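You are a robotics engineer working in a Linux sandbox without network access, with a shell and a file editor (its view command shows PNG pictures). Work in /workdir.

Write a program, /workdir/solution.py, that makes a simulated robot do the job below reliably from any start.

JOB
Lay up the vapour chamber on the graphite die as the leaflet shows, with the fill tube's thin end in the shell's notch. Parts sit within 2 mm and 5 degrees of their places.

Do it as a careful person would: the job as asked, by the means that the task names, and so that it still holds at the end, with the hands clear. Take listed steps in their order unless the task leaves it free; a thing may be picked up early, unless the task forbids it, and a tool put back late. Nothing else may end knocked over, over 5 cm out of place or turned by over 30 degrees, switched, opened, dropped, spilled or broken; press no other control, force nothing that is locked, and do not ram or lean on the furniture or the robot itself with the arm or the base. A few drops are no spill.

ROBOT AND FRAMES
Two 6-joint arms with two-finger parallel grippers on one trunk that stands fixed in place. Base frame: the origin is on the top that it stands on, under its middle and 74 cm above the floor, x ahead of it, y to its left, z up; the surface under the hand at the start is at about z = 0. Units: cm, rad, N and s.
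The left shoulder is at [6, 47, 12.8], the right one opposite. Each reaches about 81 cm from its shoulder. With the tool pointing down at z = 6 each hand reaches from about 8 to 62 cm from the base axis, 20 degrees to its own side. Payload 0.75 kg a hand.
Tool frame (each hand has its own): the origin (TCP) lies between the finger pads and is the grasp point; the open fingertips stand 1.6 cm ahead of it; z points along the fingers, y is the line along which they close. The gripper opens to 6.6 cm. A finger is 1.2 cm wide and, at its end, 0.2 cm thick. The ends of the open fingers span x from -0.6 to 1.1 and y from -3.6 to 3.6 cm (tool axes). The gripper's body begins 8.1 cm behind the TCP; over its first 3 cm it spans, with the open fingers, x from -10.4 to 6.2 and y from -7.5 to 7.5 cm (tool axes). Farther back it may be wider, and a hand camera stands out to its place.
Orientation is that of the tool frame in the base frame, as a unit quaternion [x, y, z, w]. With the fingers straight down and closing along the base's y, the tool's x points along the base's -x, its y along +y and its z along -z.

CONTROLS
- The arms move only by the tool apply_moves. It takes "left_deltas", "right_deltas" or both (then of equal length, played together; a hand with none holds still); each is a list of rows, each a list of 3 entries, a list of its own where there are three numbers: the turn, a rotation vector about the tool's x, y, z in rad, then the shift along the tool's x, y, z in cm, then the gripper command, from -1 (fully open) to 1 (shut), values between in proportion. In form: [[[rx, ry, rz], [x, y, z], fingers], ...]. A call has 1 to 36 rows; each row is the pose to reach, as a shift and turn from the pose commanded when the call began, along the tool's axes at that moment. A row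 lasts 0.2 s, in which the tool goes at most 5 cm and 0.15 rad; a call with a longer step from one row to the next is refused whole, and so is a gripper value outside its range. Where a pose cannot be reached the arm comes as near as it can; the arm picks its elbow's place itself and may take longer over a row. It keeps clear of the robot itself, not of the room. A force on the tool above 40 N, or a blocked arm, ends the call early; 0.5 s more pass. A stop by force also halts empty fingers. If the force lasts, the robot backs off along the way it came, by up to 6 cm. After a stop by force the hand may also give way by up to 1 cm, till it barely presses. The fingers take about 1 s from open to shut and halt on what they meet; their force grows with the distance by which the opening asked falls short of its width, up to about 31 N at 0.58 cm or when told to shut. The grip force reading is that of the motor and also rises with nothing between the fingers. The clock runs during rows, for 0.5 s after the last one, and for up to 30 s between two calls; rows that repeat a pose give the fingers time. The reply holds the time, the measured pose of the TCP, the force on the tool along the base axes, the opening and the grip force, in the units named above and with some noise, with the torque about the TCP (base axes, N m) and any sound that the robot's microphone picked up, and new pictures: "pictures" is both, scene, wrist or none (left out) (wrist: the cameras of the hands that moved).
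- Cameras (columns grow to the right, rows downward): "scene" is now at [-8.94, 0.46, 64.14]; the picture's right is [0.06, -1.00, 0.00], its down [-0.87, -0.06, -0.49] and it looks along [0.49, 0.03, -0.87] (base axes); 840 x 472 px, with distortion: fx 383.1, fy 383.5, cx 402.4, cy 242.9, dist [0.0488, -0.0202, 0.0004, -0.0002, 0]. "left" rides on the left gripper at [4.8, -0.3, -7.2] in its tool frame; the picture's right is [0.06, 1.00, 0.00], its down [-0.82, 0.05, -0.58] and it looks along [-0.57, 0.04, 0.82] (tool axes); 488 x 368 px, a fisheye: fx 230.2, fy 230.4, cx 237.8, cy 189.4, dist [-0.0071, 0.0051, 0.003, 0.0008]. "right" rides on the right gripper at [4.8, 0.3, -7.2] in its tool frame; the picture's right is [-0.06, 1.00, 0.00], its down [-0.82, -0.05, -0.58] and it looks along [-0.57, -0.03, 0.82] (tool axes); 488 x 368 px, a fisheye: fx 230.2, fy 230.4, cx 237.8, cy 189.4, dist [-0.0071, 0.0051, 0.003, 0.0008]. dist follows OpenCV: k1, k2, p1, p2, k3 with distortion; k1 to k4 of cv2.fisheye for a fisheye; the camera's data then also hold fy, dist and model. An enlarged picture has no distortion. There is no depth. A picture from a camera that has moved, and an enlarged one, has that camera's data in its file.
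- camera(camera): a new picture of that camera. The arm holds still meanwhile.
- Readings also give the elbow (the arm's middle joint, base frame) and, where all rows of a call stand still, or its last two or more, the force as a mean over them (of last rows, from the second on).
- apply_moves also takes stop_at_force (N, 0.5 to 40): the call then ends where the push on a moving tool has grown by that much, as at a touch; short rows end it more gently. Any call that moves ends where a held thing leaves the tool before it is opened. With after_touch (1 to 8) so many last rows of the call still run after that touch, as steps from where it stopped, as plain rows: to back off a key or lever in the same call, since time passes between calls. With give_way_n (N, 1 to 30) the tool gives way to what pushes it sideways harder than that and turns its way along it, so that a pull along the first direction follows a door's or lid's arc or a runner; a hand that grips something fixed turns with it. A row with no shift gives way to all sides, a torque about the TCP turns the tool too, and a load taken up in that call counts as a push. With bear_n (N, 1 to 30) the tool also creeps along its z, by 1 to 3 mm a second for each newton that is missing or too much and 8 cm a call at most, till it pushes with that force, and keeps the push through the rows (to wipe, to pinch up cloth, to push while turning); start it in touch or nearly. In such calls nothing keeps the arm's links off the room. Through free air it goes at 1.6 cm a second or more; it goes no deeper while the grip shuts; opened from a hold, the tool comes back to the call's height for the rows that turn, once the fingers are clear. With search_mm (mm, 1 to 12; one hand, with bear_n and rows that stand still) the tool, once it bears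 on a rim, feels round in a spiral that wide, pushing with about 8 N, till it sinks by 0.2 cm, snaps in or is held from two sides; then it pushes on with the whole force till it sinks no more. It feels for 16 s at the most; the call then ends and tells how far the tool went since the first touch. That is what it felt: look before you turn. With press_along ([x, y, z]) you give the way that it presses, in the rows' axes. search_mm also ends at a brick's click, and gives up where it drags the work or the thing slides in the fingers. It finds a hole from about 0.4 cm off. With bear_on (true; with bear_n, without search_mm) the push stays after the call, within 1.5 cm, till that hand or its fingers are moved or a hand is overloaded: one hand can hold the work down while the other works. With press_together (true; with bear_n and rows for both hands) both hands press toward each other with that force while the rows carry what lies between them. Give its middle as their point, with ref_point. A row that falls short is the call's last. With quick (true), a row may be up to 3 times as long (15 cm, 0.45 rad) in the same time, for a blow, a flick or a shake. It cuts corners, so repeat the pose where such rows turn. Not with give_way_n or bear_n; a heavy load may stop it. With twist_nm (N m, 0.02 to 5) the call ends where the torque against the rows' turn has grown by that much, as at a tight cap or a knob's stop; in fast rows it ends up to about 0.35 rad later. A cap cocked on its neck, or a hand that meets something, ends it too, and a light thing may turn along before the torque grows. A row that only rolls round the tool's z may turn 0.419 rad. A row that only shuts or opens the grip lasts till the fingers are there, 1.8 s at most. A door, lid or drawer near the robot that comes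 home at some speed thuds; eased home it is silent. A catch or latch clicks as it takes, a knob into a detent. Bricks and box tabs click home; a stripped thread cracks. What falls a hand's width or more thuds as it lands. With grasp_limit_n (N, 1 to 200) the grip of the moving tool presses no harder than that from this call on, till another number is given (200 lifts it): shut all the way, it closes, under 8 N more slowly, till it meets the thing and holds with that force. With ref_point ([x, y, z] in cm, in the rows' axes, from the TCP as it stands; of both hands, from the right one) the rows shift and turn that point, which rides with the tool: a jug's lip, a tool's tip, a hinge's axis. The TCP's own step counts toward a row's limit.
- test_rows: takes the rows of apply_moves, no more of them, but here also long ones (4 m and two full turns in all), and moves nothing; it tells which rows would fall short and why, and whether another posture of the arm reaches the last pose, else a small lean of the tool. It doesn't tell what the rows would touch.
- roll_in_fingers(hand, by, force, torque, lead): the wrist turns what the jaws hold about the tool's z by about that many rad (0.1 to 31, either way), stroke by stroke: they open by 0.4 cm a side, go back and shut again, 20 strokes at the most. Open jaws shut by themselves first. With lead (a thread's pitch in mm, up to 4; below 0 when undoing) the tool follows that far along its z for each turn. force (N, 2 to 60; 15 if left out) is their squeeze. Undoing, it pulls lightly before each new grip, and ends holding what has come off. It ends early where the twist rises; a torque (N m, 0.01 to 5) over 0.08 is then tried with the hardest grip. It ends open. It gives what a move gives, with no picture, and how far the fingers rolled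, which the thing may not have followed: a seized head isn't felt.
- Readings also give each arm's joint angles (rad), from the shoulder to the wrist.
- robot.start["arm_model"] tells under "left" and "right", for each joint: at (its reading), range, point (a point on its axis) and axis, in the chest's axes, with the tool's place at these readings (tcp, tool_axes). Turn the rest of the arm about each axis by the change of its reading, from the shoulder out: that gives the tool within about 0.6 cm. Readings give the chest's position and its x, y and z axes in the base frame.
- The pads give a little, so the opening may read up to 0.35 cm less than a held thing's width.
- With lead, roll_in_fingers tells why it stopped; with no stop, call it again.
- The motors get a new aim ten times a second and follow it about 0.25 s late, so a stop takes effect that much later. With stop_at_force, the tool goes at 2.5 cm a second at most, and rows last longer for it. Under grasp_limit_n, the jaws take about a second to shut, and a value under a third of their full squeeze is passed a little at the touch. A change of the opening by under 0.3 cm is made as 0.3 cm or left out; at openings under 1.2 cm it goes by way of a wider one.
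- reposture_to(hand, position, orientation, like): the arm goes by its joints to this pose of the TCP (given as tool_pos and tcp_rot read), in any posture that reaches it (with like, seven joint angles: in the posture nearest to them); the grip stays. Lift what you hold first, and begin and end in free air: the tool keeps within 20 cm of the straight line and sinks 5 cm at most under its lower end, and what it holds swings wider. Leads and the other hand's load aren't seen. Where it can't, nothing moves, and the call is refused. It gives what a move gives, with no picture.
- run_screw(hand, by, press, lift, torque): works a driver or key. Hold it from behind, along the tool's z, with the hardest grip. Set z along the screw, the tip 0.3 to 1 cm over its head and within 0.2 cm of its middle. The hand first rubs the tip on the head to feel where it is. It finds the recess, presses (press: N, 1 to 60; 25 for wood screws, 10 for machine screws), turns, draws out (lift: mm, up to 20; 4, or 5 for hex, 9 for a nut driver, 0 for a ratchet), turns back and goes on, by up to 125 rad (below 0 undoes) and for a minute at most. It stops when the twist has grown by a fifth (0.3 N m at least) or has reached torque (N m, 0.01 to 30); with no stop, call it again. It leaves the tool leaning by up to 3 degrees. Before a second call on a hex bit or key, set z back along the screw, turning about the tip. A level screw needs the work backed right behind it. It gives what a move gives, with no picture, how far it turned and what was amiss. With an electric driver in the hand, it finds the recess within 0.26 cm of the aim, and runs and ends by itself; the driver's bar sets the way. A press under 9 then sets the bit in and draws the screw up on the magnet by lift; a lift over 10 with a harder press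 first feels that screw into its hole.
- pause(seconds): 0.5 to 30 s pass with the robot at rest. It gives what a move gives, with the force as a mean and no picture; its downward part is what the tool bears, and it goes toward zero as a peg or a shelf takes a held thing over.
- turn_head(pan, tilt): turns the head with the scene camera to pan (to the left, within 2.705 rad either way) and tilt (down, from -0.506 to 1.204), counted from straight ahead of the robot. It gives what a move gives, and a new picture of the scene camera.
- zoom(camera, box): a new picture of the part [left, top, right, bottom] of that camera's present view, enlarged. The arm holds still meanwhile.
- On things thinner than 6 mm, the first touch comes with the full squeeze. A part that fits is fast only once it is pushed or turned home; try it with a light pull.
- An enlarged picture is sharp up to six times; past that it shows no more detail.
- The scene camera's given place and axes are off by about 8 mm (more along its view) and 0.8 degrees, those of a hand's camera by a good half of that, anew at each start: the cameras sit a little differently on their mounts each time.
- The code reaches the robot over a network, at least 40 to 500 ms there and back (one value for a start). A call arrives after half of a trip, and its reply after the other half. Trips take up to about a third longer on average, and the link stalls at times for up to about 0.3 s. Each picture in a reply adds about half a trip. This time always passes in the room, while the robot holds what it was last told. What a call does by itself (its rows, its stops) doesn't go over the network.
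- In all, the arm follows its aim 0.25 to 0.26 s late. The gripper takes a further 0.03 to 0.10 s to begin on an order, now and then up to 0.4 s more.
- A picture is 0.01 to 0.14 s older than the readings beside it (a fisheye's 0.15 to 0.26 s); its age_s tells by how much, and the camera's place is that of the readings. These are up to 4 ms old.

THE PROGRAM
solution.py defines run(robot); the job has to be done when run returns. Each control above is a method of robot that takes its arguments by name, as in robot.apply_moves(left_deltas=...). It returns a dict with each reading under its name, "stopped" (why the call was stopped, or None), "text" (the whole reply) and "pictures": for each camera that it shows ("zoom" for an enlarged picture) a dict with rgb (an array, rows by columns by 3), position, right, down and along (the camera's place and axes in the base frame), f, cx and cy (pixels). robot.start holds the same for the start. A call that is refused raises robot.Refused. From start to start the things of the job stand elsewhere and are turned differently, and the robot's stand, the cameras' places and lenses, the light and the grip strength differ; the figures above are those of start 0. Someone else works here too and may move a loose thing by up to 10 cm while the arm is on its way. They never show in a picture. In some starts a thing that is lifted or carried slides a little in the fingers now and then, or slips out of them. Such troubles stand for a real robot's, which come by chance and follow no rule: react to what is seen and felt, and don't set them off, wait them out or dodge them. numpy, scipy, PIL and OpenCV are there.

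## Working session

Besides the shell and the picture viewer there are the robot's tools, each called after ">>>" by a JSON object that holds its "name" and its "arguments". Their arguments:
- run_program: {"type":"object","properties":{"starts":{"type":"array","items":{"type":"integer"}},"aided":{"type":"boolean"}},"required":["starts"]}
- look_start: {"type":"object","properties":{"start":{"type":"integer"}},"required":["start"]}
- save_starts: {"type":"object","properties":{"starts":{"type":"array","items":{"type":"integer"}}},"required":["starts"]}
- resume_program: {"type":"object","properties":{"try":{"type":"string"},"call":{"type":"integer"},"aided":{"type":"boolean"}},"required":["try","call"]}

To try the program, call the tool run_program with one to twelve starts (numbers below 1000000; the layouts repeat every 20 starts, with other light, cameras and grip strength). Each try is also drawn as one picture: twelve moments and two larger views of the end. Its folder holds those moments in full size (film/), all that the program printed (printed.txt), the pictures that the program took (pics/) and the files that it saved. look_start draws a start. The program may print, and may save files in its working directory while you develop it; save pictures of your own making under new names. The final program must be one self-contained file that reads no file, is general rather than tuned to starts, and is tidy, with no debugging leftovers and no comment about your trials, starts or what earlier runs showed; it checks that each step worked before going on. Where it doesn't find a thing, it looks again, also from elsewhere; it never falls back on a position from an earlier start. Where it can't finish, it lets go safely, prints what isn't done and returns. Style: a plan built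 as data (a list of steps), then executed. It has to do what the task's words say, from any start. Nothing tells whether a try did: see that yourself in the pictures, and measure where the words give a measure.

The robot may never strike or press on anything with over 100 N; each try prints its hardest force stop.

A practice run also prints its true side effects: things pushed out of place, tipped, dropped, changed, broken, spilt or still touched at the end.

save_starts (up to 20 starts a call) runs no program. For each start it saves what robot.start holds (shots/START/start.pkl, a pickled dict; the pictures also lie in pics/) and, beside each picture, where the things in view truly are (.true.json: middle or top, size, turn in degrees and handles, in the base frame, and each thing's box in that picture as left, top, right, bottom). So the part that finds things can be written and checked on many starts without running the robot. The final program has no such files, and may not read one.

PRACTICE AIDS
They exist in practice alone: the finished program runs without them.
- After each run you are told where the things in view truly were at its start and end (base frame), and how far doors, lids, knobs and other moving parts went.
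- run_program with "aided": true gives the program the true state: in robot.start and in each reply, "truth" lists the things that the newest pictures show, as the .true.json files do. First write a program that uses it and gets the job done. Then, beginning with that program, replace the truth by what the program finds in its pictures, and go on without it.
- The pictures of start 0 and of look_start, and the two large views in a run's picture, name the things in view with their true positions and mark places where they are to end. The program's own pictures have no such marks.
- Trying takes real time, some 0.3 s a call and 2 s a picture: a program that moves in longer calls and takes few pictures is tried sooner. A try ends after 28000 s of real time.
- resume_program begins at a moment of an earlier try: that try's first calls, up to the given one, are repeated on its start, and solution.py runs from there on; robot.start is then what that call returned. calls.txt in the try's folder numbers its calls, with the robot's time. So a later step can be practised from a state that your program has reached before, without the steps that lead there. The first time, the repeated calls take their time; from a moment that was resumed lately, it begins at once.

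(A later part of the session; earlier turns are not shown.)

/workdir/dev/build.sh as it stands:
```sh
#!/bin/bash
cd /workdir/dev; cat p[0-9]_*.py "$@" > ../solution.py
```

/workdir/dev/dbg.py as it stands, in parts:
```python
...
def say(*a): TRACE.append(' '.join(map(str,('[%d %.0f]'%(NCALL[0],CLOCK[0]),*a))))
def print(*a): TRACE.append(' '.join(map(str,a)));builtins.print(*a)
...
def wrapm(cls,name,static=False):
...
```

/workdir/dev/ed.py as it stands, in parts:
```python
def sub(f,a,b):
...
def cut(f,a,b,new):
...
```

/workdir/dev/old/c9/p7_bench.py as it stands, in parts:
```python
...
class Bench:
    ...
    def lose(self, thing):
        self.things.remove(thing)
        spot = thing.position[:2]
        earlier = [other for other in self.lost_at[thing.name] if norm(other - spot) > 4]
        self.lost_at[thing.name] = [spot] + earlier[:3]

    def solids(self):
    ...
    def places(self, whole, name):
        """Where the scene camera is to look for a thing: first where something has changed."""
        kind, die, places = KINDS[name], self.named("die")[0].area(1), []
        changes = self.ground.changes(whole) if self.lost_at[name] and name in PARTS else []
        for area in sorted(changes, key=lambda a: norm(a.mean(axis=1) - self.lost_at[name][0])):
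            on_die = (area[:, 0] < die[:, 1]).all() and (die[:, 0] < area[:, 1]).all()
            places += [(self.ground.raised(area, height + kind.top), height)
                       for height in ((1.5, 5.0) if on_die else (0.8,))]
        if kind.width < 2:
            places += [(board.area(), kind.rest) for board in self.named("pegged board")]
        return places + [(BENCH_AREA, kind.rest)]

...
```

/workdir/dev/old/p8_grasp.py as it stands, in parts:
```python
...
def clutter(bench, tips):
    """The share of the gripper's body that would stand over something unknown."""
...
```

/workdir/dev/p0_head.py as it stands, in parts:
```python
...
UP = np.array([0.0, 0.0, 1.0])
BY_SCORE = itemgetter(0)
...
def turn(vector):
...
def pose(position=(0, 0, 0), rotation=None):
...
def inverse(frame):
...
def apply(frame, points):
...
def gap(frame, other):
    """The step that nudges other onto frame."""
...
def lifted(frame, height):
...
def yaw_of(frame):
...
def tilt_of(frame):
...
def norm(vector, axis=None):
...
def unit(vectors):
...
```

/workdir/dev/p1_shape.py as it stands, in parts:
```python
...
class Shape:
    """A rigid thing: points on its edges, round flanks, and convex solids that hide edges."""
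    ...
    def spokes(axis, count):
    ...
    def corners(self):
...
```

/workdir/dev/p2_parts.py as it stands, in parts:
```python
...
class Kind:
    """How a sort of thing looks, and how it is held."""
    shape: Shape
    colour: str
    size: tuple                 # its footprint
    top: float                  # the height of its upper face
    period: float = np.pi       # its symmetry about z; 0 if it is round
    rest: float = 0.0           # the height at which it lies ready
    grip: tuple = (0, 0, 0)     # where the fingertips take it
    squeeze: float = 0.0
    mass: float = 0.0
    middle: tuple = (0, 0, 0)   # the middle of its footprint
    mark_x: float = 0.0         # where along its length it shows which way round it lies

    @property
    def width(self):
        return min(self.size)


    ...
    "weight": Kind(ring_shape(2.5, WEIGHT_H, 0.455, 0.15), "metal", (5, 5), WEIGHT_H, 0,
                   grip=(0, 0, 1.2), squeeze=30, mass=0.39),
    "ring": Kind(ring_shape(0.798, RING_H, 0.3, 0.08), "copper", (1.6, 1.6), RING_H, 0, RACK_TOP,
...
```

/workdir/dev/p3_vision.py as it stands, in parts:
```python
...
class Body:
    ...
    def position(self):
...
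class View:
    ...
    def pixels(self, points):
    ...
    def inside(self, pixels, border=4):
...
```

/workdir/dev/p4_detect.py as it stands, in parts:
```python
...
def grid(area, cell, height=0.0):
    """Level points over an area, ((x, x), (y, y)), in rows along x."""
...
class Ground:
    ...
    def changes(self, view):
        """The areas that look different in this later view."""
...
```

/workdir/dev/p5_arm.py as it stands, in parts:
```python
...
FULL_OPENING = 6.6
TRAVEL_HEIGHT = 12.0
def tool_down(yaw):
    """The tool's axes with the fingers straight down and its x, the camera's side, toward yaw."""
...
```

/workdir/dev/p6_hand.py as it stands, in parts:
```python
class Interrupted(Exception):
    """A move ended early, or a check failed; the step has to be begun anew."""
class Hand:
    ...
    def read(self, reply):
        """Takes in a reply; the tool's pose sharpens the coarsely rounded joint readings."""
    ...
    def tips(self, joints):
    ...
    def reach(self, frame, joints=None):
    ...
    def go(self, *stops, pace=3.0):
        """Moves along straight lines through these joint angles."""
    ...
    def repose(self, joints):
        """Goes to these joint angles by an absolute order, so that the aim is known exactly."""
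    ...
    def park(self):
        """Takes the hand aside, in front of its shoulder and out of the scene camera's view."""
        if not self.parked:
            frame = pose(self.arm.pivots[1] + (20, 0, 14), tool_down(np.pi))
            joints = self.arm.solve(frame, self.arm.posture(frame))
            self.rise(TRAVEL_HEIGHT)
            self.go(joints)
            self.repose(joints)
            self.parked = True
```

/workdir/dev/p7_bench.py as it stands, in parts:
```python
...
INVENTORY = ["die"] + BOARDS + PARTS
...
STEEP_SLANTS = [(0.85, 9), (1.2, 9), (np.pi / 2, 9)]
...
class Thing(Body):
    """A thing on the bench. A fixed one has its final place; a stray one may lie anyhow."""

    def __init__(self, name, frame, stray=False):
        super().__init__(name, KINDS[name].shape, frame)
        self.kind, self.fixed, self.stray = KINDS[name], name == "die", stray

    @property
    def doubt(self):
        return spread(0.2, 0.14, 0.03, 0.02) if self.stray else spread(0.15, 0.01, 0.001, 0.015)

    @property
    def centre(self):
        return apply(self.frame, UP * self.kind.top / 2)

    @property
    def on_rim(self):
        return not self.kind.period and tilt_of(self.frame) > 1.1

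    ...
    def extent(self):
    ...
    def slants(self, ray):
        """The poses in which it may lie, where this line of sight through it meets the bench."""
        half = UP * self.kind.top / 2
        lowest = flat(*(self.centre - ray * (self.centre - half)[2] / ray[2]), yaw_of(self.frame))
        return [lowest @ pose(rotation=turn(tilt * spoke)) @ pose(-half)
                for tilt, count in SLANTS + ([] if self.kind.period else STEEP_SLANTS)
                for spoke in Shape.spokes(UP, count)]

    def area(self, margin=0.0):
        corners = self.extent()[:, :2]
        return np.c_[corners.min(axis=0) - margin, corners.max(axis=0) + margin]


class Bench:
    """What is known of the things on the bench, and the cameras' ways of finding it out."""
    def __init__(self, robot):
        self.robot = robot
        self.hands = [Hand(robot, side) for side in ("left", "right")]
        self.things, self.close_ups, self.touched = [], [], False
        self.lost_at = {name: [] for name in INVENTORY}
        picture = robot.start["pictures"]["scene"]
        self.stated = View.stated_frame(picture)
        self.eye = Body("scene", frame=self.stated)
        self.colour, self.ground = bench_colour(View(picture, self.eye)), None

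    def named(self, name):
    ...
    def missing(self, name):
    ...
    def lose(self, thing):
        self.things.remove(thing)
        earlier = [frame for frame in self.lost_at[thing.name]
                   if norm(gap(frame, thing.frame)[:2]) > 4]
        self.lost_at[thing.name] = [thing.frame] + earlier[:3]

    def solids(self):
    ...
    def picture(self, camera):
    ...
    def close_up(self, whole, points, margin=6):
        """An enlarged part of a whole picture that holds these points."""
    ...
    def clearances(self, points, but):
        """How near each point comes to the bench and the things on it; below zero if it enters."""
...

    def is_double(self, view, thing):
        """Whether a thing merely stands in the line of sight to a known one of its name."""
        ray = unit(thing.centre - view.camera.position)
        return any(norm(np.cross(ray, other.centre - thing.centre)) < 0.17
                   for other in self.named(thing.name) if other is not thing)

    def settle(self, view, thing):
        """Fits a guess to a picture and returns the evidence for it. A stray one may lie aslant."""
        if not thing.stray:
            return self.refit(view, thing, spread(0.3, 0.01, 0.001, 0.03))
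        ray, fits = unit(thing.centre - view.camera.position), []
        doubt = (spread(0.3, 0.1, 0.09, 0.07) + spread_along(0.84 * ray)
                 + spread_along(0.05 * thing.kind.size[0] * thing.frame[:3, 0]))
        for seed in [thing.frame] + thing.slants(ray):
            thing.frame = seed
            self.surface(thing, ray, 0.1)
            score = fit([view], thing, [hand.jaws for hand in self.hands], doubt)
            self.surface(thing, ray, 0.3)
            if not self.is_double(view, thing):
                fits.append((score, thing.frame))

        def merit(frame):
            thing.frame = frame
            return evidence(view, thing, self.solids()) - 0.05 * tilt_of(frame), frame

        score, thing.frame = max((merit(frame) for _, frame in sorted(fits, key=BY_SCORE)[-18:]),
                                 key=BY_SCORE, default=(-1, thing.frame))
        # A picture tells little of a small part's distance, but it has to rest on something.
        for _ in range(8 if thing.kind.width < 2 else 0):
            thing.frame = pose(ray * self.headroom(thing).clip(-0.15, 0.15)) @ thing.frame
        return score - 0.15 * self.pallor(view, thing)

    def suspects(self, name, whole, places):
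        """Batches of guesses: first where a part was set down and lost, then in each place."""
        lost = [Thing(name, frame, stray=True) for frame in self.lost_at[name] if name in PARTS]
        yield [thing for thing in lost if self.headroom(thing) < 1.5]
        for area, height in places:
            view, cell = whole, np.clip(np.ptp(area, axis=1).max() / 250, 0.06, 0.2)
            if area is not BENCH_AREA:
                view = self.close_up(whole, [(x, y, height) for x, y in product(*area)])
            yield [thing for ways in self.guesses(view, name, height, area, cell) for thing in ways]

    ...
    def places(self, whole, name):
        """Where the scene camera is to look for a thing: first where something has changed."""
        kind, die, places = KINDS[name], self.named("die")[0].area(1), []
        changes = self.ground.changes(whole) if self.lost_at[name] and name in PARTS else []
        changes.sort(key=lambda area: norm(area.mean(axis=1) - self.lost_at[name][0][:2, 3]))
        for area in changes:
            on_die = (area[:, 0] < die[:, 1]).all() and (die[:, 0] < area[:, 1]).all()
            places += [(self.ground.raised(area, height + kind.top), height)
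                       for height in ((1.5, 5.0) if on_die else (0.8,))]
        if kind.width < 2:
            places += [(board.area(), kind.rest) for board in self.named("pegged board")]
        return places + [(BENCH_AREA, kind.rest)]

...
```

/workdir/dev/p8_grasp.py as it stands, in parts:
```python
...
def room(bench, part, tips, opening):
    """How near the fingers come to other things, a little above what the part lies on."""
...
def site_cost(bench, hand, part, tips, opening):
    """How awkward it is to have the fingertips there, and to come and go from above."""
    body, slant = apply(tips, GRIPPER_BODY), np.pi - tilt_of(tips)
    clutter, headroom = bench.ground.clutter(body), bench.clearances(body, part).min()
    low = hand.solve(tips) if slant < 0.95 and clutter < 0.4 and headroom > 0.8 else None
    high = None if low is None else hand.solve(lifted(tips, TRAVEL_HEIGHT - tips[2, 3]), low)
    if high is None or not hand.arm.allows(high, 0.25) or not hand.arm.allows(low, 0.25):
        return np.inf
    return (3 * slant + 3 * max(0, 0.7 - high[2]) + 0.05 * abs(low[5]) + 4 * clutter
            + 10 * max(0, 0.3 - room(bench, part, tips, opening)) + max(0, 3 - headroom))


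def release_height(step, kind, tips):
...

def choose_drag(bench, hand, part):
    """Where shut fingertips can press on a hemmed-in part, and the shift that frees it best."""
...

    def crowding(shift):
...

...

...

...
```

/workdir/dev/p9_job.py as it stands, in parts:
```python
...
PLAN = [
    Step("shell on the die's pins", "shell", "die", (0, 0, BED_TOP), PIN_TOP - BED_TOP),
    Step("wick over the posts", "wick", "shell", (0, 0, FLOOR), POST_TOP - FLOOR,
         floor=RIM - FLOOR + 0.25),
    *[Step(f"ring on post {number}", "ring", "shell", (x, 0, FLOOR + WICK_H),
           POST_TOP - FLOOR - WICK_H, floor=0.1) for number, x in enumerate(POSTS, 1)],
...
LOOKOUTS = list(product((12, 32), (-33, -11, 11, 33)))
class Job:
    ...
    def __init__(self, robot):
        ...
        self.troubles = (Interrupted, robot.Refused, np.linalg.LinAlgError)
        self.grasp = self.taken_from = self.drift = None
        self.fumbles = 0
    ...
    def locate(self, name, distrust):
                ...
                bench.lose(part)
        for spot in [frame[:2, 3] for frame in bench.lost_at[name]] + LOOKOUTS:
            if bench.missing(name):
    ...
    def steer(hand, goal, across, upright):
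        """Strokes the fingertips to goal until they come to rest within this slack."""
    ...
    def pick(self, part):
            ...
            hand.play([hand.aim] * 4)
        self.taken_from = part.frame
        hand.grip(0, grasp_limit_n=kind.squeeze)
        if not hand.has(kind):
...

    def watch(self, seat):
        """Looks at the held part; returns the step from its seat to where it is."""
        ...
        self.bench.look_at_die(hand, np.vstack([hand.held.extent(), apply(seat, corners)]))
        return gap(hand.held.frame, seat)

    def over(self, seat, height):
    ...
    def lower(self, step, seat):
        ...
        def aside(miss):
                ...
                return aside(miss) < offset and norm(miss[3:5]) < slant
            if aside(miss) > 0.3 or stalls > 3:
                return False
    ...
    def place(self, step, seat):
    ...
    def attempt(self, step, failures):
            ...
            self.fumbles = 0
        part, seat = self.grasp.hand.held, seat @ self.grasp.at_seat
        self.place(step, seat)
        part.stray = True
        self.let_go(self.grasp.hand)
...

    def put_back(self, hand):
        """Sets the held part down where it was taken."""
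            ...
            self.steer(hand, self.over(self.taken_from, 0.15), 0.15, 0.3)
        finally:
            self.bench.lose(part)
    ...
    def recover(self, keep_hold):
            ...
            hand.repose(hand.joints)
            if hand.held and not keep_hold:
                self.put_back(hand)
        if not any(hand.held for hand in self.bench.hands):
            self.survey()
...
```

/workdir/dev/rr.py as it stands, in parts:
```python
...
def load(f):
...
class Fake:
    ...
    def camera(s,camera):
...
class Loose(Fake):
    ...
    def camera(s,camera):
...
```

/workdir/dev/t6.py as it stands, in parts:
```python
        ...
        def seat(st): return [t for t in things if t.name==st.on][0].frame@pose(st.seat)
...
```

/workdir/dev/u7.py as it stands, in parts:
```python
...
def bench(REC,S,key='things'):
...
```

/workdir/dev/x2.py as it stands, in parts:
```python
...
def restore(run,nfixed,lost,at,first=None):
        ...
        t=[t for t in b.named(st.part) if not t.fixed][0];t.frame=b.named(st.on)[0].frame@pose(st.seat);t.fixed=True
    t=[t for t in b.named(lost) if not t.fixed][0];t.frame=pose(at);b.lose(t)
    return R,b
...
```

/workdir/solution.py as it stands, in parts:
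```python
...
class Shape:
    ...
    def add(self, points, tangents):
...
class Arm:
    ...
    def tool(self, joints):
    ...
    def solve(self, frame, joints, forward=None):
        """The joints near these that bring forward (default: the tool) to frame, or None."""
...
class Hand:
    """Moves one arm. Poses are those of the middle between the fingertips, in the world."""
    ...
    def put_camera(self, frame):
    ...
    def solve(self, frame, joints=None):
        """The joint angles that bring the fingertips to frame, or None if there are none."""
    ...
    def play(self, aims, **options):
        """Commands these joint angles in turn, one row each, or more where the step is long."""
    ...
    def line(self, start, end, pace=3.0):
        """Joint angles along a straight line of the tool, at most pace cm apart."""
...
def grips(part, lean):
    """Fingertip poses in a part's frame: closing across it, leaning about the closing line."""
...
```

View /tmp/v.png

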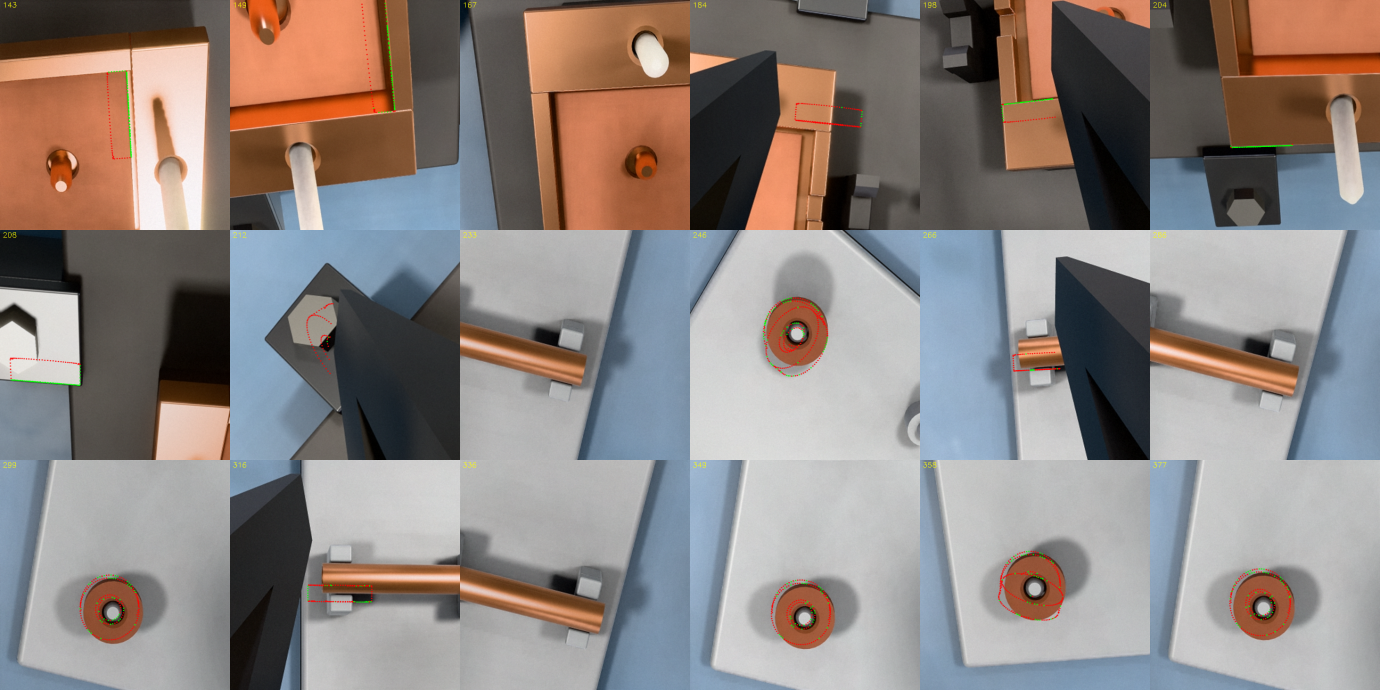

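```bash
cd /workdir/dev; cat > /tmp/e.py <<'E'
from ed import *
f='p7_bench.py'
sub(f,'''    @property
    def on_rim(self):
        return not self.kind.period and tilt_of(self.frame) > 1.1
''','''    @property
    def on_rim(self):
        return self.kind.rolls and tilt_of(self.frame) > 1.1
''')
sub(f,'([] if self.kind.period else STEEP_SLANTS)','(STEEP_SLANTS if self.kind.rolls else [])')
sub(f,'''    def area(self, margin=0.0):''','''    def spin_like(self, frame):
        """Gives a round part, which has no way round of its own, that of this frame."""
        old, new = frame[:3, 2], self.frame[:3, 2]
        new = new if old @ new > 0 else -new
        swing = turn(unit(np.cross(old, new)) * np.arccos(min(1, old @ new)))
        self.frame = pose(self.centre - new * self.kind.top / 2, swing @ frame[:3, :3])

    def area(self, margin=0.0):''')
sub(f,'''        earlier = [frame for frame in self.lost_at[thing.name]
                   if norm(gap(frame, thing.frame)[:2]) > 4]
        self.lost_at[thing.name] = [thing.frame] + earlier[:3]
''','''        spot = thing.position[:2]
        earlier = [other for other in self.lost_at[thing.name] if norm(other - spot) > 4]
        self.lost_at[thing.name] = [spot] + earlier[:3]
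''')
sub(f,'''        self.lost_at = {name: [] for name in INVENTORY}
''','''        self.lost_at, self.tried_seat = {name: [] for name in INVENTORY}, {}
''')
sub(f,'''        changes.sort(key=lambda area: norm(area.mean(axis=1) - self.lost_at[name][0][:2, 3]))
        for area in changes:
''','''        for area in sorted(changes, key=lambda a: norm(a.mean(axis=1) - self.lost_at[name][0])):
''')
cut(f,'''        """Batches of guesses: first''','''        for area, height in places:''','''        """Batches of guesses: first the seat that such a part was tried on, then each place."""
        if name in self.tried_seat:
            yield [Thing(name, self.tried_seat[name], stray=True)]
''')
cut(f,'    def is_double(self, view, thing):','    def settle(self','''    def is_phantom(self, view, thing):
        """Whether a fit lies mostly outside the picture, or in line with a known namesake."""
        ray = unit(thing.centre - view.camera.position)
        return view.inside(view.pixels(thing.extent())).mean() < 0.4 or any(
            norm(np.cross(ray, other.centre - thing.centre)) < (0.3 if other.fixed else 0.8)
            for other in self.named(thing.name) if other is not thing)

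''')
sub(f,'if not self.is_double(view, thing):','if not self.is_phantom(view, thing):')
sub(f,'''        ray, fits = unit(thing.centre - view.camera.position), []
''','''        start, ray, fits = thing.frame, unit(thing.centre - view.camera.position), []
''')
sub(f,'thing.kind.size[0] * thing.frame[:3, 0]))','thing.kind.size[0] * start[:3, 0]))')
sub(f,'for seed in [thing.frame] + thing.slants(ray):','for seed in [start] + thing.slants(ray):')
sub(f,'''key=BY_SCORE, default=(-1, thing.frame))
''','''key=BY_SCORE, default=(-1, start))
        if not thing.kind.period:
            thing.spin_like(start)
''')
f='p2_parts.py'
sub(f,'''    mark_x: float = 0.0         # where along its length it shows which way round it lies
''','''    mark_x: float = 0.0         # where along its length it shows which way round it lies
    rolls: bool = False         # whether it is thick enough to stand on its rim
''')
sub(f,'squeeze=30, mass=0.39),','squeeze=30, mass=0.39, rolls=True),')
f='p6_hand.py'
sub(f,'''            self.go(joints)
            self.repose(joints)
''','''            with suppress(self.robot.Refused):
                self.go(joints)
            self.repose(joints)
''')
f='p8_grasp.py'
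sub(f,'''+ 10 * max(0, 0.3 - room(bench, part, tips, opening)) + max(0, 3 - headroom))
''','''+ 10 * max(0, 0.3 - room(bench, part, tips, opening)) + max(0, 3 - headroom)
            + 5 * max(0, 0.7 - min(low[4], high[4])))
''')
sub(f,'''def choose_drag(bench, hand, part):''','''def choose_rest(bench, hand):
    """Where the fingertips, pointing down, set the held part on a free bit of the bench."""
    part, down = hand.held, pose(rotation=tool_down(yaw_of(hand.jaws.frame)))
    lowest = min(0, apply(down @ hand.hold, part.shape.corners())[:, 2].min())
    circle = (max(part.kind.size) / 2 + 2) * Shape.spokes(UP, 12)
    around = np.vstack([circle * share for share in (1, 0.7, 0.35)]) + 0.5 * UP

    def cost(tips):
        points = around + tips[:3, 3] * (1, 1, 0)
        taken = (bench.clearances(points, part) < 0.4).mean() + bench.ground.clutter(points)
        return (site_cost(bench, hand, part, tips, FULL_OPENING) + 50 * taken
                + 0.1 * norm(tips[:3, 3] - hand.jaws.position))

    spots = grid(((14, 45), (-30, 31)), 3, 0.15 - lowest).reshape(-1, 3)
    return min((pose(spot) @ down for spot in spots), key=cost)


def choose_drag(bench, hand, part):''')
f='p9_job.py'
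sub(f,'for spot in [frame[:2, 3] for frame in bench.lost_at[name]] + LOOKOUTS:','for spot in bench.lost_at[name] + [bench.named("die")[0].position[:2]] + LOOKOUTS:')
sub(f,'self.grasp = self.taken_from = self.drift = None','self.grasp = self.drift = None')
sub(f,'''        self.taken_from = part.frame
''','')
sub(f,'''    def watch(self, seat):''','''    def is_askew(self):
        """Whether the held part has turned so far in the fingers that it must be taken anew."""
        return norm(gap(self.grasp.hand.hold, inverse(self.grasp.tips))[3:]) > 0.45

    def watch(self, seat):''')
sub(f,'''        return gap(hand.held.frame, seat)
''','''        if self.is_askew():
            raise Interrupted(f"the {hand.held.name} has turned in the fingers")
        return gap(hand.held.frame, seat)
''')
sub(f,'if aside(miss) > 0.3 or stalls > 3:','if aside(miss) > 0.3 or norm(miss[3:5]) > 0.18 or stalls > 3:')
sub(f,'''        part, seat = self.grasp.hand.held, seat @ self.grasp.at_seat
''','''        part, seat = self.grasp.hand.held, seat @ self.grasp.at_seat
        bench.tried_seat = {part.name: seat}
''')
cut(f,'    def put_back(self, hand):','        finally:','''    def put_down(self, hand):
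        """Sets the held part down on the bench."""
        part, goal = hand.held, choose_rest(self.bench, hand)
        try:
            for height in (TRAVEL_HEIGHT - goal[2, 3], 1.5):
                hand.go(hand.reach(lifted(goal, height)))
            self.steer(hand, goal, 0.5, 0.2)
''')
sub(f,'''            if hand.held and not keep_hold:
                self.put_back(hand)
''','''            if hand.held and (self.is_askew() or not keep_hold):
                self.put_down(hand)
''')
E
PYTHONPATH=. python3 /tmp/e.py && awk 'length>100{print FILENAME": "FNR}' p[0-9]_*.py
sed -i "s/t.frame=pose(at);b.lose(t)/t.frame=pose(at);b.lose(t);b.tried_seat={lost:b.named(PLAN[nfixed].on)[0].frame@pose(PLAN[nfixed].seat)}/" x2.py
export OMP_NUM_THREADS=1 OPENBLAS_NUM_THREADS=1; python3 x2.py; head -c 1500 st4.py; ls ../runs/*/rec.pkl | wc -l; grep -l "FORCED" ../runs/*/trace.txt | cut -d/ -f3 | tr '\n' ' '
```

```text
027_start60 490
   fit weight from [23.935  4.699  6.049] mid [25.42   4.918  3.285] tilt 11 -0.039 7.9s
   fit weight from [ 28.309 -15.084   0.8  ] mid [ 28.057 -14.928   2.754] tilt 90 0.315 10.0s
  -> [(array([ 27.151, -13.996,   2.752]), 90)]
027_start60 761
   fit weight from [23.935  4.699  6.049] mid [25.427  4.908  3.35 ] tilt 12 -0.047 9.4s
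   fit weight from [ 28.309 -15.084   0.8  ] mid [ 28.061 -14.93    2.751] tilt 90 0.316 13.3s
  -> [(array([ 27.154, -13.998,   2.748]), 90)]
027_start53 232
   fit ring from [29.233 -0.184  3.801] mid [29.383  0.122  4.482] tilt 38 0.331 4.5s
  -> [(array([29.335,  0.009,  4.325]), 38)]
027_start53 267
   fit ring from [29.233 -0.184  3.801] mid [29.383  0.122  4.482] tilt 38 0.330 4.6s
  -> [(array([29.335,  0.008,  4.325]), 38)]
import re,glob,sys,pickle,numpy as np
out={}
for d in sorted(sum([glob.glob('../runs/%s*'%a) for a in sys.argv[1:]],[])):
    L=open(d+'/printed.txt').read().split('\n')
    die=[l for l in L if 'thing die' in l][0];die=np.array(re.findall(r'\[([-\d. ]+)\] -?\d',die)[0].split(),float)
    off=die[:2]-np.round(die[:2]/5)*5
    T=[(int(l[1:].split()[0]),l.split()[3],eval(l[l.index('[(')::])) for l in L if ' TRUTH ' in l]
    mode='scene'
    for i,l in enumerate(L):
        if 'RECOVER' in l: mode='scene'
        if 'SCAN' in l: mode='scan'
        if 'PICK' in l: mode='sight'
        m=re.match(r'\[(\d+) \d+\]    fit (\w+) \[([-\d. ]+)\] yaw (\S+) tilt (\d+) (\S+)',l)
        if not m or int(m[1])<30: continue
        c=int(m[1]);t=[x for x in T if x[1]==m[2]]
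        if not t: continue
        t=min(t,key=lambda x:abs(x[0]-c));p=np.array(m[3].split(),float);s=float(m[6])
        e=min(np.linalg.norm(p[:2]-off-np.array(x[0][:2])) for x in t[2])
        if e<1.3 or s>0.03: out.setdefault((m[2],mode,bool(e<1.3)),[]).append(s)
for k in sorted(out): print(k,' '.join('%.2f'%s for s in sorted(out[k])))
19
```

```bash
cd /workdir/dev; export OMP_NUM_THREADS=1 OPENBLAS_NUM_THREADS=1; cat > x5.py <<'E'
exec(open('dv.py').read())
from rr import *
class Rec(Loose):
    def __init__(s,REC): s.REC=REC;s.start=REC[0][2];s.n=0;s.View=View
    def camera(s,camera):
        s.n=min(n for n in range(s.n+1,len(s.REC)) if s.REC[n][0]=='camera' and s.REC[n][1]['camera']==camera)
        s.whole=s.REC[s.n][2]['pictures'][camera];s.z=[];n=s.n+1
        while n<len(s.REC) and s.REC[n][0]=='zoom': s.z.append(s.REC[n][2]['pictures']['zoom']);n+=1
        return s.REC[s.n][2]
for d in sorted(glob.glob('../runs/*/rec.pkl'))[int(sys.argv[1])::2]:
    x=pickle.load(open(d,'rb'))
    if len(x)<3: continue
    REC,L,S=x
    for s in S[1:4]:
        R=Rec(REC);b=Bench(R);b.eye.frame=s['eye'];b.touched=True
        for n,f,fx in s['before']:
            t=Thing(n,f);t.fixed=fx;b.things.append(t)
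        k=sum(t.fixed for t in b.things)-1
        if k>8: continue
        st=PLAN[k];seat=b.named(st.on)[0].frame@pose(st.seat)
        if not b.missing(st.part): continue
        R.n=s['call'];w=b.picture(b.eye);t=Thing(st.part,seat,True);v=b.close_up(w,t.extent());sc=b.settle(v,t)
        print(d.split('/')[2],s['call'],st.part,'f %.0f'%v.focal[0],'hint %.2f'%sc,t.position-seat[:3,3],'| found',[(f[:3,3]-seat[:3,3]).round(1) for n,f,fx in s['things'] if n==st.part and not fx][-1:],flush=True)
    del REC,L,S,x
E
(timeout 500 python3 x5.py 0 > /tmp/a.txt 2>&1 &) ; timeout 500 python3 x5.py 1 > /tmp/b.txt 2>&1; sleep 5; cat /tmp/a.txt /tmp/b.txt | cut -c1-150
```

```text
Traceback (most recent call last):
  File "/workdir/dev/x5.py", line 13, in <module>
    REC,L,S=x
    ^^^^^^^
ValueError: too many values to unpack (expected 3)
Traceback (most recent call last):
  File "/workdir/dev/x5.py", line 13, in <module>
    REC,L,S=x
    ^^^^^^^
ValueError: too many values to unpack (expected 3)
```

```bash
cd /workdir/dev; export OMP_NUM_THREADS=1 OPENBLAS_NUM_THREADS=1; sed -i 's/if len(x)<3: continue/if len(x)!=3: continue/' x5.py; (timeout 500 python3 x5.py 0 > /tmp/a.txt 2>&1 &) ; timeout 500 python3 x5.py 1 > /tmp/b.txt 2>&1; sleep 8; cat /tmp/a.txt /tmp/b.txt | cut -c1-150
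```

```text
018_start10 38 ring f 760 hint -0.06 [-0.538  0.1    0.63 ] | found [array([ -6.2, -11.7,  -3.8])]
026_start49 39 shell f 782 hint -0.21 [ 1.198  0.512 -1.703] | found [array([-19.3,  18. ,  -1.6])]
026_start49 133 wick f 782 hint 0.01 [-1.078 -0.181  1.461] | found [array([-11.6,  21.9,  -1.7])]
026_start51 98 wick f 1217 hint -0.01 [-1.058  0.061  1.876] | found [array([-5.4, 26.3, -1.8])]
026_start51 483 weight f 836 hint -0.07 [-3.651  0.265  2.707] | found [array([  5.2, -14.7,  -5.8])]
026_start42 350 sheet f 2050 hint 0.33 [-0.235  0.054  0.35 ] | found [array([-0.2,  0.1,  0.3])]
026_start45 96 wick f 804 hint 0.03 [-0.454  0.241  1.16 ] | found [array([-6.8, 27.6, -1.3])]
026_start48 93 wick f 854 hint -0.07 [-0.77   0.048  1.463] | found [array([-7.3, 18. , -3. ])]
026_start48 483 block f 854 hint 0.02 [-0.298  0.288 -0.368] | found [array([  4.7, -25.2,  -4.5])]
029_start60 40 weight f 782 hint -0.04 [ 1.793  0.264 -4.03 ] | found [array([  5.9, -19.8,  -3.3])]
029_start60 90 weight f 782 hint -0.04 [ 1.832  0.253 -4.057] | found [array([  6. , -20.1,  -3.3])]
```

```bash
cd /workdir/dev; cat > drop2.py <<'E'


# forced troubles (practice only)
import zlib
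PATIENCE=750
PLAN=[PLAN[i] for i in (0,1,2,3,7,8)]
DROP=dict(done=set(),armed=None,askew=False,tilt=0)
_go=Hand.go
def go(h,*stops,**k):
    if DROP['armed'] is not None and h.held and norm(h.arm.tool(stops[-1])[:2,3]-h.arm.tool(h.joints)[:2,3])>3:
        share=DROP['armed'];DROP['armed']=None
        path=h.line(h.joints,stops[-1]);_go(h,path[min(len(path)-1,int(share*len(path)))])
        if DROP['tilt']:
            js=[h.solve(h.jaws.frame@pose(rotation=turn([0,s*DROP['tilt'],0])),h.joints) for s in (1,-1)];js=[j for j in js if j is not None and j[4]>0.3]
            if js: _go(h,js[0])
        say('FORCED DROP',h.held.name,'share %.2f'%share,h.held.position,'tilt %.0f'%np.degrees(tilt_of(h.held.frame)))
        h.fingers=float(max(-1,1-2*(h.opening+0.9)/FULL_OPENING));h.play([h.aim]*3);h.fingers=1.0;h.play([h.aim]*6)
        raise Interrupted('forced drop')
    return _go(h,*stops,**k)
Hand.go=go
@wrapm(Job,'is_askew')
def _(f,j): return DROP['askew'] or f(j)
@wrapm(Job,'put_down')
def _(f,j,h):
    DROP['askew']=False;say('PUT DOWN',h.held.name);return f(j,h)
@wrapm(Job,'carry')
def _(f,j,s,seat):
    if s.title not in DROP['done']:
        DROP['done'].add(s.title);key=str(j.bench.stated[0,3]);r=np.random.default_rng(zlib.crc32((s.title+key).encode()));DROP['tilt']=0
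        if s is PLAN[2]: DROP['armed']=r.uniform(0.5,1)
        elif s.part=='weight': DROP['armed']=r.uniform(0,0.5);DROP['tilt']=1.1
        elif s is PLAN[(0,1,3,3,4)[zlib.crc32(key.encode())%5]]: DROP['askew']=True
    return f(j,s,seat)
E
./build.sh dbg.py drop2.py; python3 -c "import ast;ast.parse(open('../solution.py').read())"; export OMP_NUM_THREADS=1 OPENBLAS_NUM_THREADS=1; cat > x6.py <<'E'
__name__='x';exec(open('x2.py').read())
R,b=restore('027_start60',4,'ring',(28,-8,12))
h=b.hands[1];h.joints=h.solve(pose((24,5,12),tool_down(1.0)));h.put_camera(h.arm.camera(h.joints))
for name in('sheet','weight'):
    p=b.named(name)[0];h.held=p;h.hold=inverse(grips(p,0.4)[0]);h.put_camera(h.camera.frame);t0=time.time();T=choose_rest(b,h);print(name,T[:3,3],T[:3,2],time.time()-t0)
for t in b.things: print(t.name,t.position)
E
python3 x6.py; sed -n 1,12p mem.py
```

```text
sheet [ 44.    -18.      2.512] [ 0.  0. -1.] 3.7327756881713867
weight [14.    -9.     2.266] [ 0.  0. -1.] 2.6406912803649902
die [23.935  4.704 -0.001]
ribbed board [11.583 24.368  0.001]
pegged board [ 16.747 -23.579  -0.   ]
shell [23.935  4.701  3.399]
sheet [23.967  4.948 12.052]
wick [23.935  4.701  3.599]
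block [  4.211 -12.699   0.   ]
weight [23.579  4.343 10.857]
ring [23.969  7.501  3.801]
ring [23.935  4.701  3.799]
tube [ 14.851 -25.69    2.2  ]
"""replay a run's replies through the present sources; report peak memory: mem.py run ncalls"""
import glob,resource,tracemalloc
from dv import *
RR=pickle.load(open(glob.glob('/workdir/runs/'+sys.argv[1]+'*')[0]+'/rec.pkl','rb'))[0]
N=int(sys.argv[2])
class Stop(BaseException): pass
class Fake:
    start=RR[0][2];i=0
    class Refused(Exception): pass
    def __getattr__(s,n):
        def g(**k):
            s.i+=1
```

```bash
cd /workdir/dev; ls -la; cat build.sh; wc -l p*.py; cat drop2.py; ls /workdir | head -80
```

```text
total 6572
drwxr-xr-x 3 agent agent    4096 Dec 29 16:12 .
drwxr-xr-x 7 agent agent    4096 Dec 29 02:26 ..
-rw-r--r-- 1 agent agent     417 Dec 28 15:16 a1.py
-rw-r--r-- 1 agent agent    1023 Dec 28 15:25 a2.py
-rw-r--r-- 1 agent agent    1499 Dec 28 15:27 a3.py
-rw-r--r-- 1 agent agent    1344 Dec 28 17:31 bd.py
-rwxr-xr-x 1 agent agent      67 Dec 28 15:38 build.sh
-rw-r--r-- 1 agent agent    2576 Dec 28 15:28 cal.py
-rw-r--r-- 1 agent agent    4179 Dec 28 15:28 cal0.pkl
-rw-r--r-- 1 agent agent    6454 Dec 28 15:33 cal1.pkl
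-rw-r--r-- 1 agent agent    3250 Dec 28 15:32 cal2.py
-rw-r--r-- 1 agent agent    2362 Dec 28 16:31 cal3.pkl
-rw-r--r-- 1 agent agent    5424 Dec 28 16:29 cal3.py
-rw-r--r-- 1 agent agent    5949 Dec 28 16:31 cal4.pkl
-rw-r--r-- 1 agent agent    1356 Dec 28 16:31 cal4.py
-rw-r--r-- 1 agent agent    1133 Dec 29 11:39 cp.py
-rw-r--r-- 1 agent agent    6509 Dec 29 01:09 dbg.py
-rw-r--r-- 1 agent agent     965 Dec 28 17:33 drop.py
-rw-r--r-- 1 agent agent    1586 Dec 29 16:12 drop2.py
-rw-r--r-- 1 agent agent     770 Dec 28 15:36 dv.py
-rw-r--r-- 1 agent agent     878 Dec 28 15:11 e1.py
-rw-r--r-- 1 agent agent    1800 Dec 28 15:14 e2.py
-rw-r--r-- 1 agent agent    1017 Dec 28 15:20 e3.py
-rw-r--r-- 1 agent agent     910 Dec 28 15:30 e4.py
-rw-r--r-- 1 agent agent    2235 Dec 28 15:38 e5.py
-rw-r--r-- 1 agent agent    1625 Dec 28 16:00 e6.py
-rw-r--r-- 1 agent agent     230 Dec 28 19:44 ed.py
-rwxr-xr-x 1 agent agent     349 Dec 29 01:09 ev.sh
-rw-r--r-- 1 agent agent    4009 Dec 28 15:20 explib.py
-rw-r--r-- 1 agent agent    2339 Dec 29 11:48 first_027_start52.pkl
-rw-r--r-- 1 agent agent    2339 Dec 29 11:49 first_027_start53.pkl
-rw-r--r-- 1 agent agent    2339 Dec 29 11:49 first_027_start58.pkl
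-rw-r--r-- 1 agent agent    2339 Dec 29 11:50 first_027_start60.pkl
-rw-r--r-- 1 agent agent    1015 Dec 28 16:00 fr.py
-rw-r--r-- 1 agent agent     701 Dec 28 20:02 g1.py
-rw-r--r-- 1 agent agent    1013 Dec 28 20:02 g2.py
-rw-r--r-- 1 agent agent   49212 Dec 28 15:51 lay.pkl
-rw-r--r-- 1 agent agent    1605 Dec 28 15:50 lay.py
-rwxr-xr-x 1 agent agent     128 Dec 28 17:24 lg.sh
-rw-r--r-- 1 agent agent     991 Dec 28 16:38 lk.py
-rw-r--r-- 1 agent agent    1160 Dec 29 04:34 mem.py
-rw-r--r-- 1 agent agent    1728 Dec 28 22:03 mkres.py
-rw-r--r-- 1 agent agent    1488 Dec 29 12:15 mkres2.py
drwxr-xr-x 8 agent agent    4096 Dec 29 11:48 old
-rw-r--r-- 1 agent agent    2590 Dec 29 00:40 p0_head.py
-rw-r--r-- 1 agent agent    4823 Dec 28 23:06 p1_shape.py
-rw-r--r-- 1 agent agent    7995 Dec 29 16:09 p2_parts.py
-rw-r--r-- 1 agent agent   13714 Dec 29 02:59 p3_vision.py
-rw-r--r-- 1 agent agent    6063 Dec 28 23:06 p4_detect.py
-rw-r--r-- 1 agent agent    5235 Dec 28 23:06 p5_arm.py
-rw-r--r-- 1 agent agent    8429 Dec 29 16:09 p6_hand.py
-rw-r--r-- 1 agent agent   18516 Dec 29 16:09 p7_bench.py
-rw-r--r-- 1 agent agent    6696 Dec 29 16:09 p8_grasp.py
-rw-r--r-- 1 agent agent   16058 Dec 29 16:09 p9_job.py
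-rw-r--r-- 1 agent agent     356 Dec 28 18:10 pic.py
-rw-r--r-- 1 agent agent    4035 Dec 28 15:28 pshapes.py
-rw-r--r-- 1 agent agent    1027 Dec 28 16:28 q1.py
-rw-r--r-- 1 agent agent     441 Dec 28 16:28 q2.py
-rw-r--r-- 1 agent agent    1279 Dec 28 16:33 q3.py
-rw-r--r-- 1 agent agent 6227322 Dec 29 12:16 res.py
-rw-r--r-- 1 agent agent     507 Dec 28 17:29 rp.py
-rw-r--r-- 1 agent agent    1971 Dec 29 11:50 rr.py
-rw-r--r-- 1 agent agent     701 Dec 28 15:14 show.py
-rw-r--r-- 1 agent agent     537 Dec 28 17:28 st1.py
-rw-r--r-- 1 agent agent    1122 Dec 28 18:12 st2.py
-rw-r--r-- 1 agent agent     581 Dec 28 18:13 st3.py
-rw-r--r-- 1 agent agent    1113 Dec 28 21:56 st4.py
-rw-r--r-- 1 agent agent     525 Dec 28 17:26 sv.py
-rw-r--r-- 1 agent agent    1128 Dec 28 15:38 t1.py
-rw-r--r-- 1 agent agent    1237 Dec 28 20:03 t2.py
-rw-r--r-- 1 agent agent    1196 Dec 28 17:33 t5.py
-rw-r--r-- 1 agent agent    1726 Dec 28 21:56 t6.py
-rw-r--r-- 1 agent agent     582 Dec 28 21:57 t7.py
-rw-r--r-- 1 agent agent    1978 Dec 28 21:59 t8.py
-rw-r--r-- 1 agent agent     858 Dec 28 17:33 ts.py
-rw-r--r-- 1 agent agent     813 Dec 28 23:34 u1.py
-rw-r--r-- 1 agent agent     997 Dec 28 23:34 u2.py
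-rw-r--r-- 1 agent agent    1084 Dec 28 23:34 u3.py
-rw-r--r-- 1 agent agent    1080 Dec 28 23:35 u4.py
-rw-r--r-- 1 agent agent    1273 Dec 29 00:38 u5.py
-rw-r--r-- 1 agent agent    1555 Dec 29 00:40 u6.py
-rw-r--r-- 1 agent agent    1496 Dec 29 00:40 u7.py
-rw-r--r-- 1 agent agent    2002 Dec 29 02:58 w1.py
-rw-r--r-- 1 agent agent     404 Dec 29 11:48 x1.py
-rw-r--r-- 1 agent agent    1713 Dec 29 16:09 x2.py
-rw-r--r-- 1 agent agent     272 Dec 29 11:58 x3.py
-rw-r--r-- 1 agent agent     679 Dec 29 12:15 x4.py
-rw-r--r-- 1 agent agent    1304 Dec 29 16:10 x5.py
-rw-r--r-- 1 agent agent     431 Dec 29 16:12 x6.py
#!/bin/bash
cd /workdir/dev; cat p[0-9]_*.py "$@" > ../solution.py
   94 p0_head.py
  105 p1_shape.py
  181 p2_parts.py
  283 p3_vision.py
  124 p4_detect.py
  107 p5_arm.py
  173 p6_hand.py
  367 p7_bench.py
  137 p8_grasp.py
  345 p9_job.py
    8 pic.py
   54 pshapes.py
 1978 total


# forced troubles (practice only)
import zlib
PATIENCE=750
PLAN=[PLAN[i] for i in (0,1,2,3,7,8)]
DROP=dict(done=set(),armed=None,askew=False,tilt=0)
_go=Hand.go
def go(h,*stops,**k):
    if DROP['armed'] is not None and h.held and norm(h.arm.tool(stops[-1])[:2,3]-h.arm.tool(h.joints)[:2,3])>3:
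        share=DROP['armed'];DROP['armed']=None
        path=h.line(h.joints,stops[-1]);_go(h,path[min(len(path)-1,int(share*len(path)))])
        if DROP['tilt']:
            js=[h.solve(h.jaws.frame@pose(rotation=turn([0,s*DROP['tilt'],0])),h.joints) for s in (1,-1)];js=[j for j in js if j is not None and j[4]>0.3]
            if js: _go(h,js[0])
        say('FORCED DROP',h.held.name,'share %.2f'%share,h.held.position,'tilt %.0f'%np.degrees(tilt_of(h.held.frame)))
        h.fingers=float(max(-1,1-2*(h.opening+0.9)/FULL_OPENING));h.play([h.aim]*3);h.fingers=1.0;h.play([h.aim]*6)
        raise Interrupted('forced drop')
    return _go(h,*stops,**k)
Hand.go=go
@wrapm(Job,'is_askew')
def _(f,j): return DROP['askew'] or f(j)
@wrapm(Job,'put_down')
def _(f,j,h):
    DROP['askew']=False;say('PUT DOWN',h.held.name);return f(j,h)
@wrapm(Job,'carry')
def _(f,j,s,seat):
    if s.title not in DROP['done']:
        DROP['done'].add(s.title);key=str(j.bench.stated[0,3]);r=np.random.default_rng(zlib.crc32((s.title+key).encode()));DROP['tilt']=0
        if s is PLAN[2]: DROP['armed']=r.uniform(0.5,1)
        elif s.part=='weight': DROP['armed']=r.uniform(0,0.5);DROP['tilt']=1.1
        elif s is PLAN[(0,1,3,3,4)[zlib.crc32(key.encode())%5]]: DROP['askew']=True
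    return f(j,s,seat)
dev
pics
runs
shots
solution.py
start0
```

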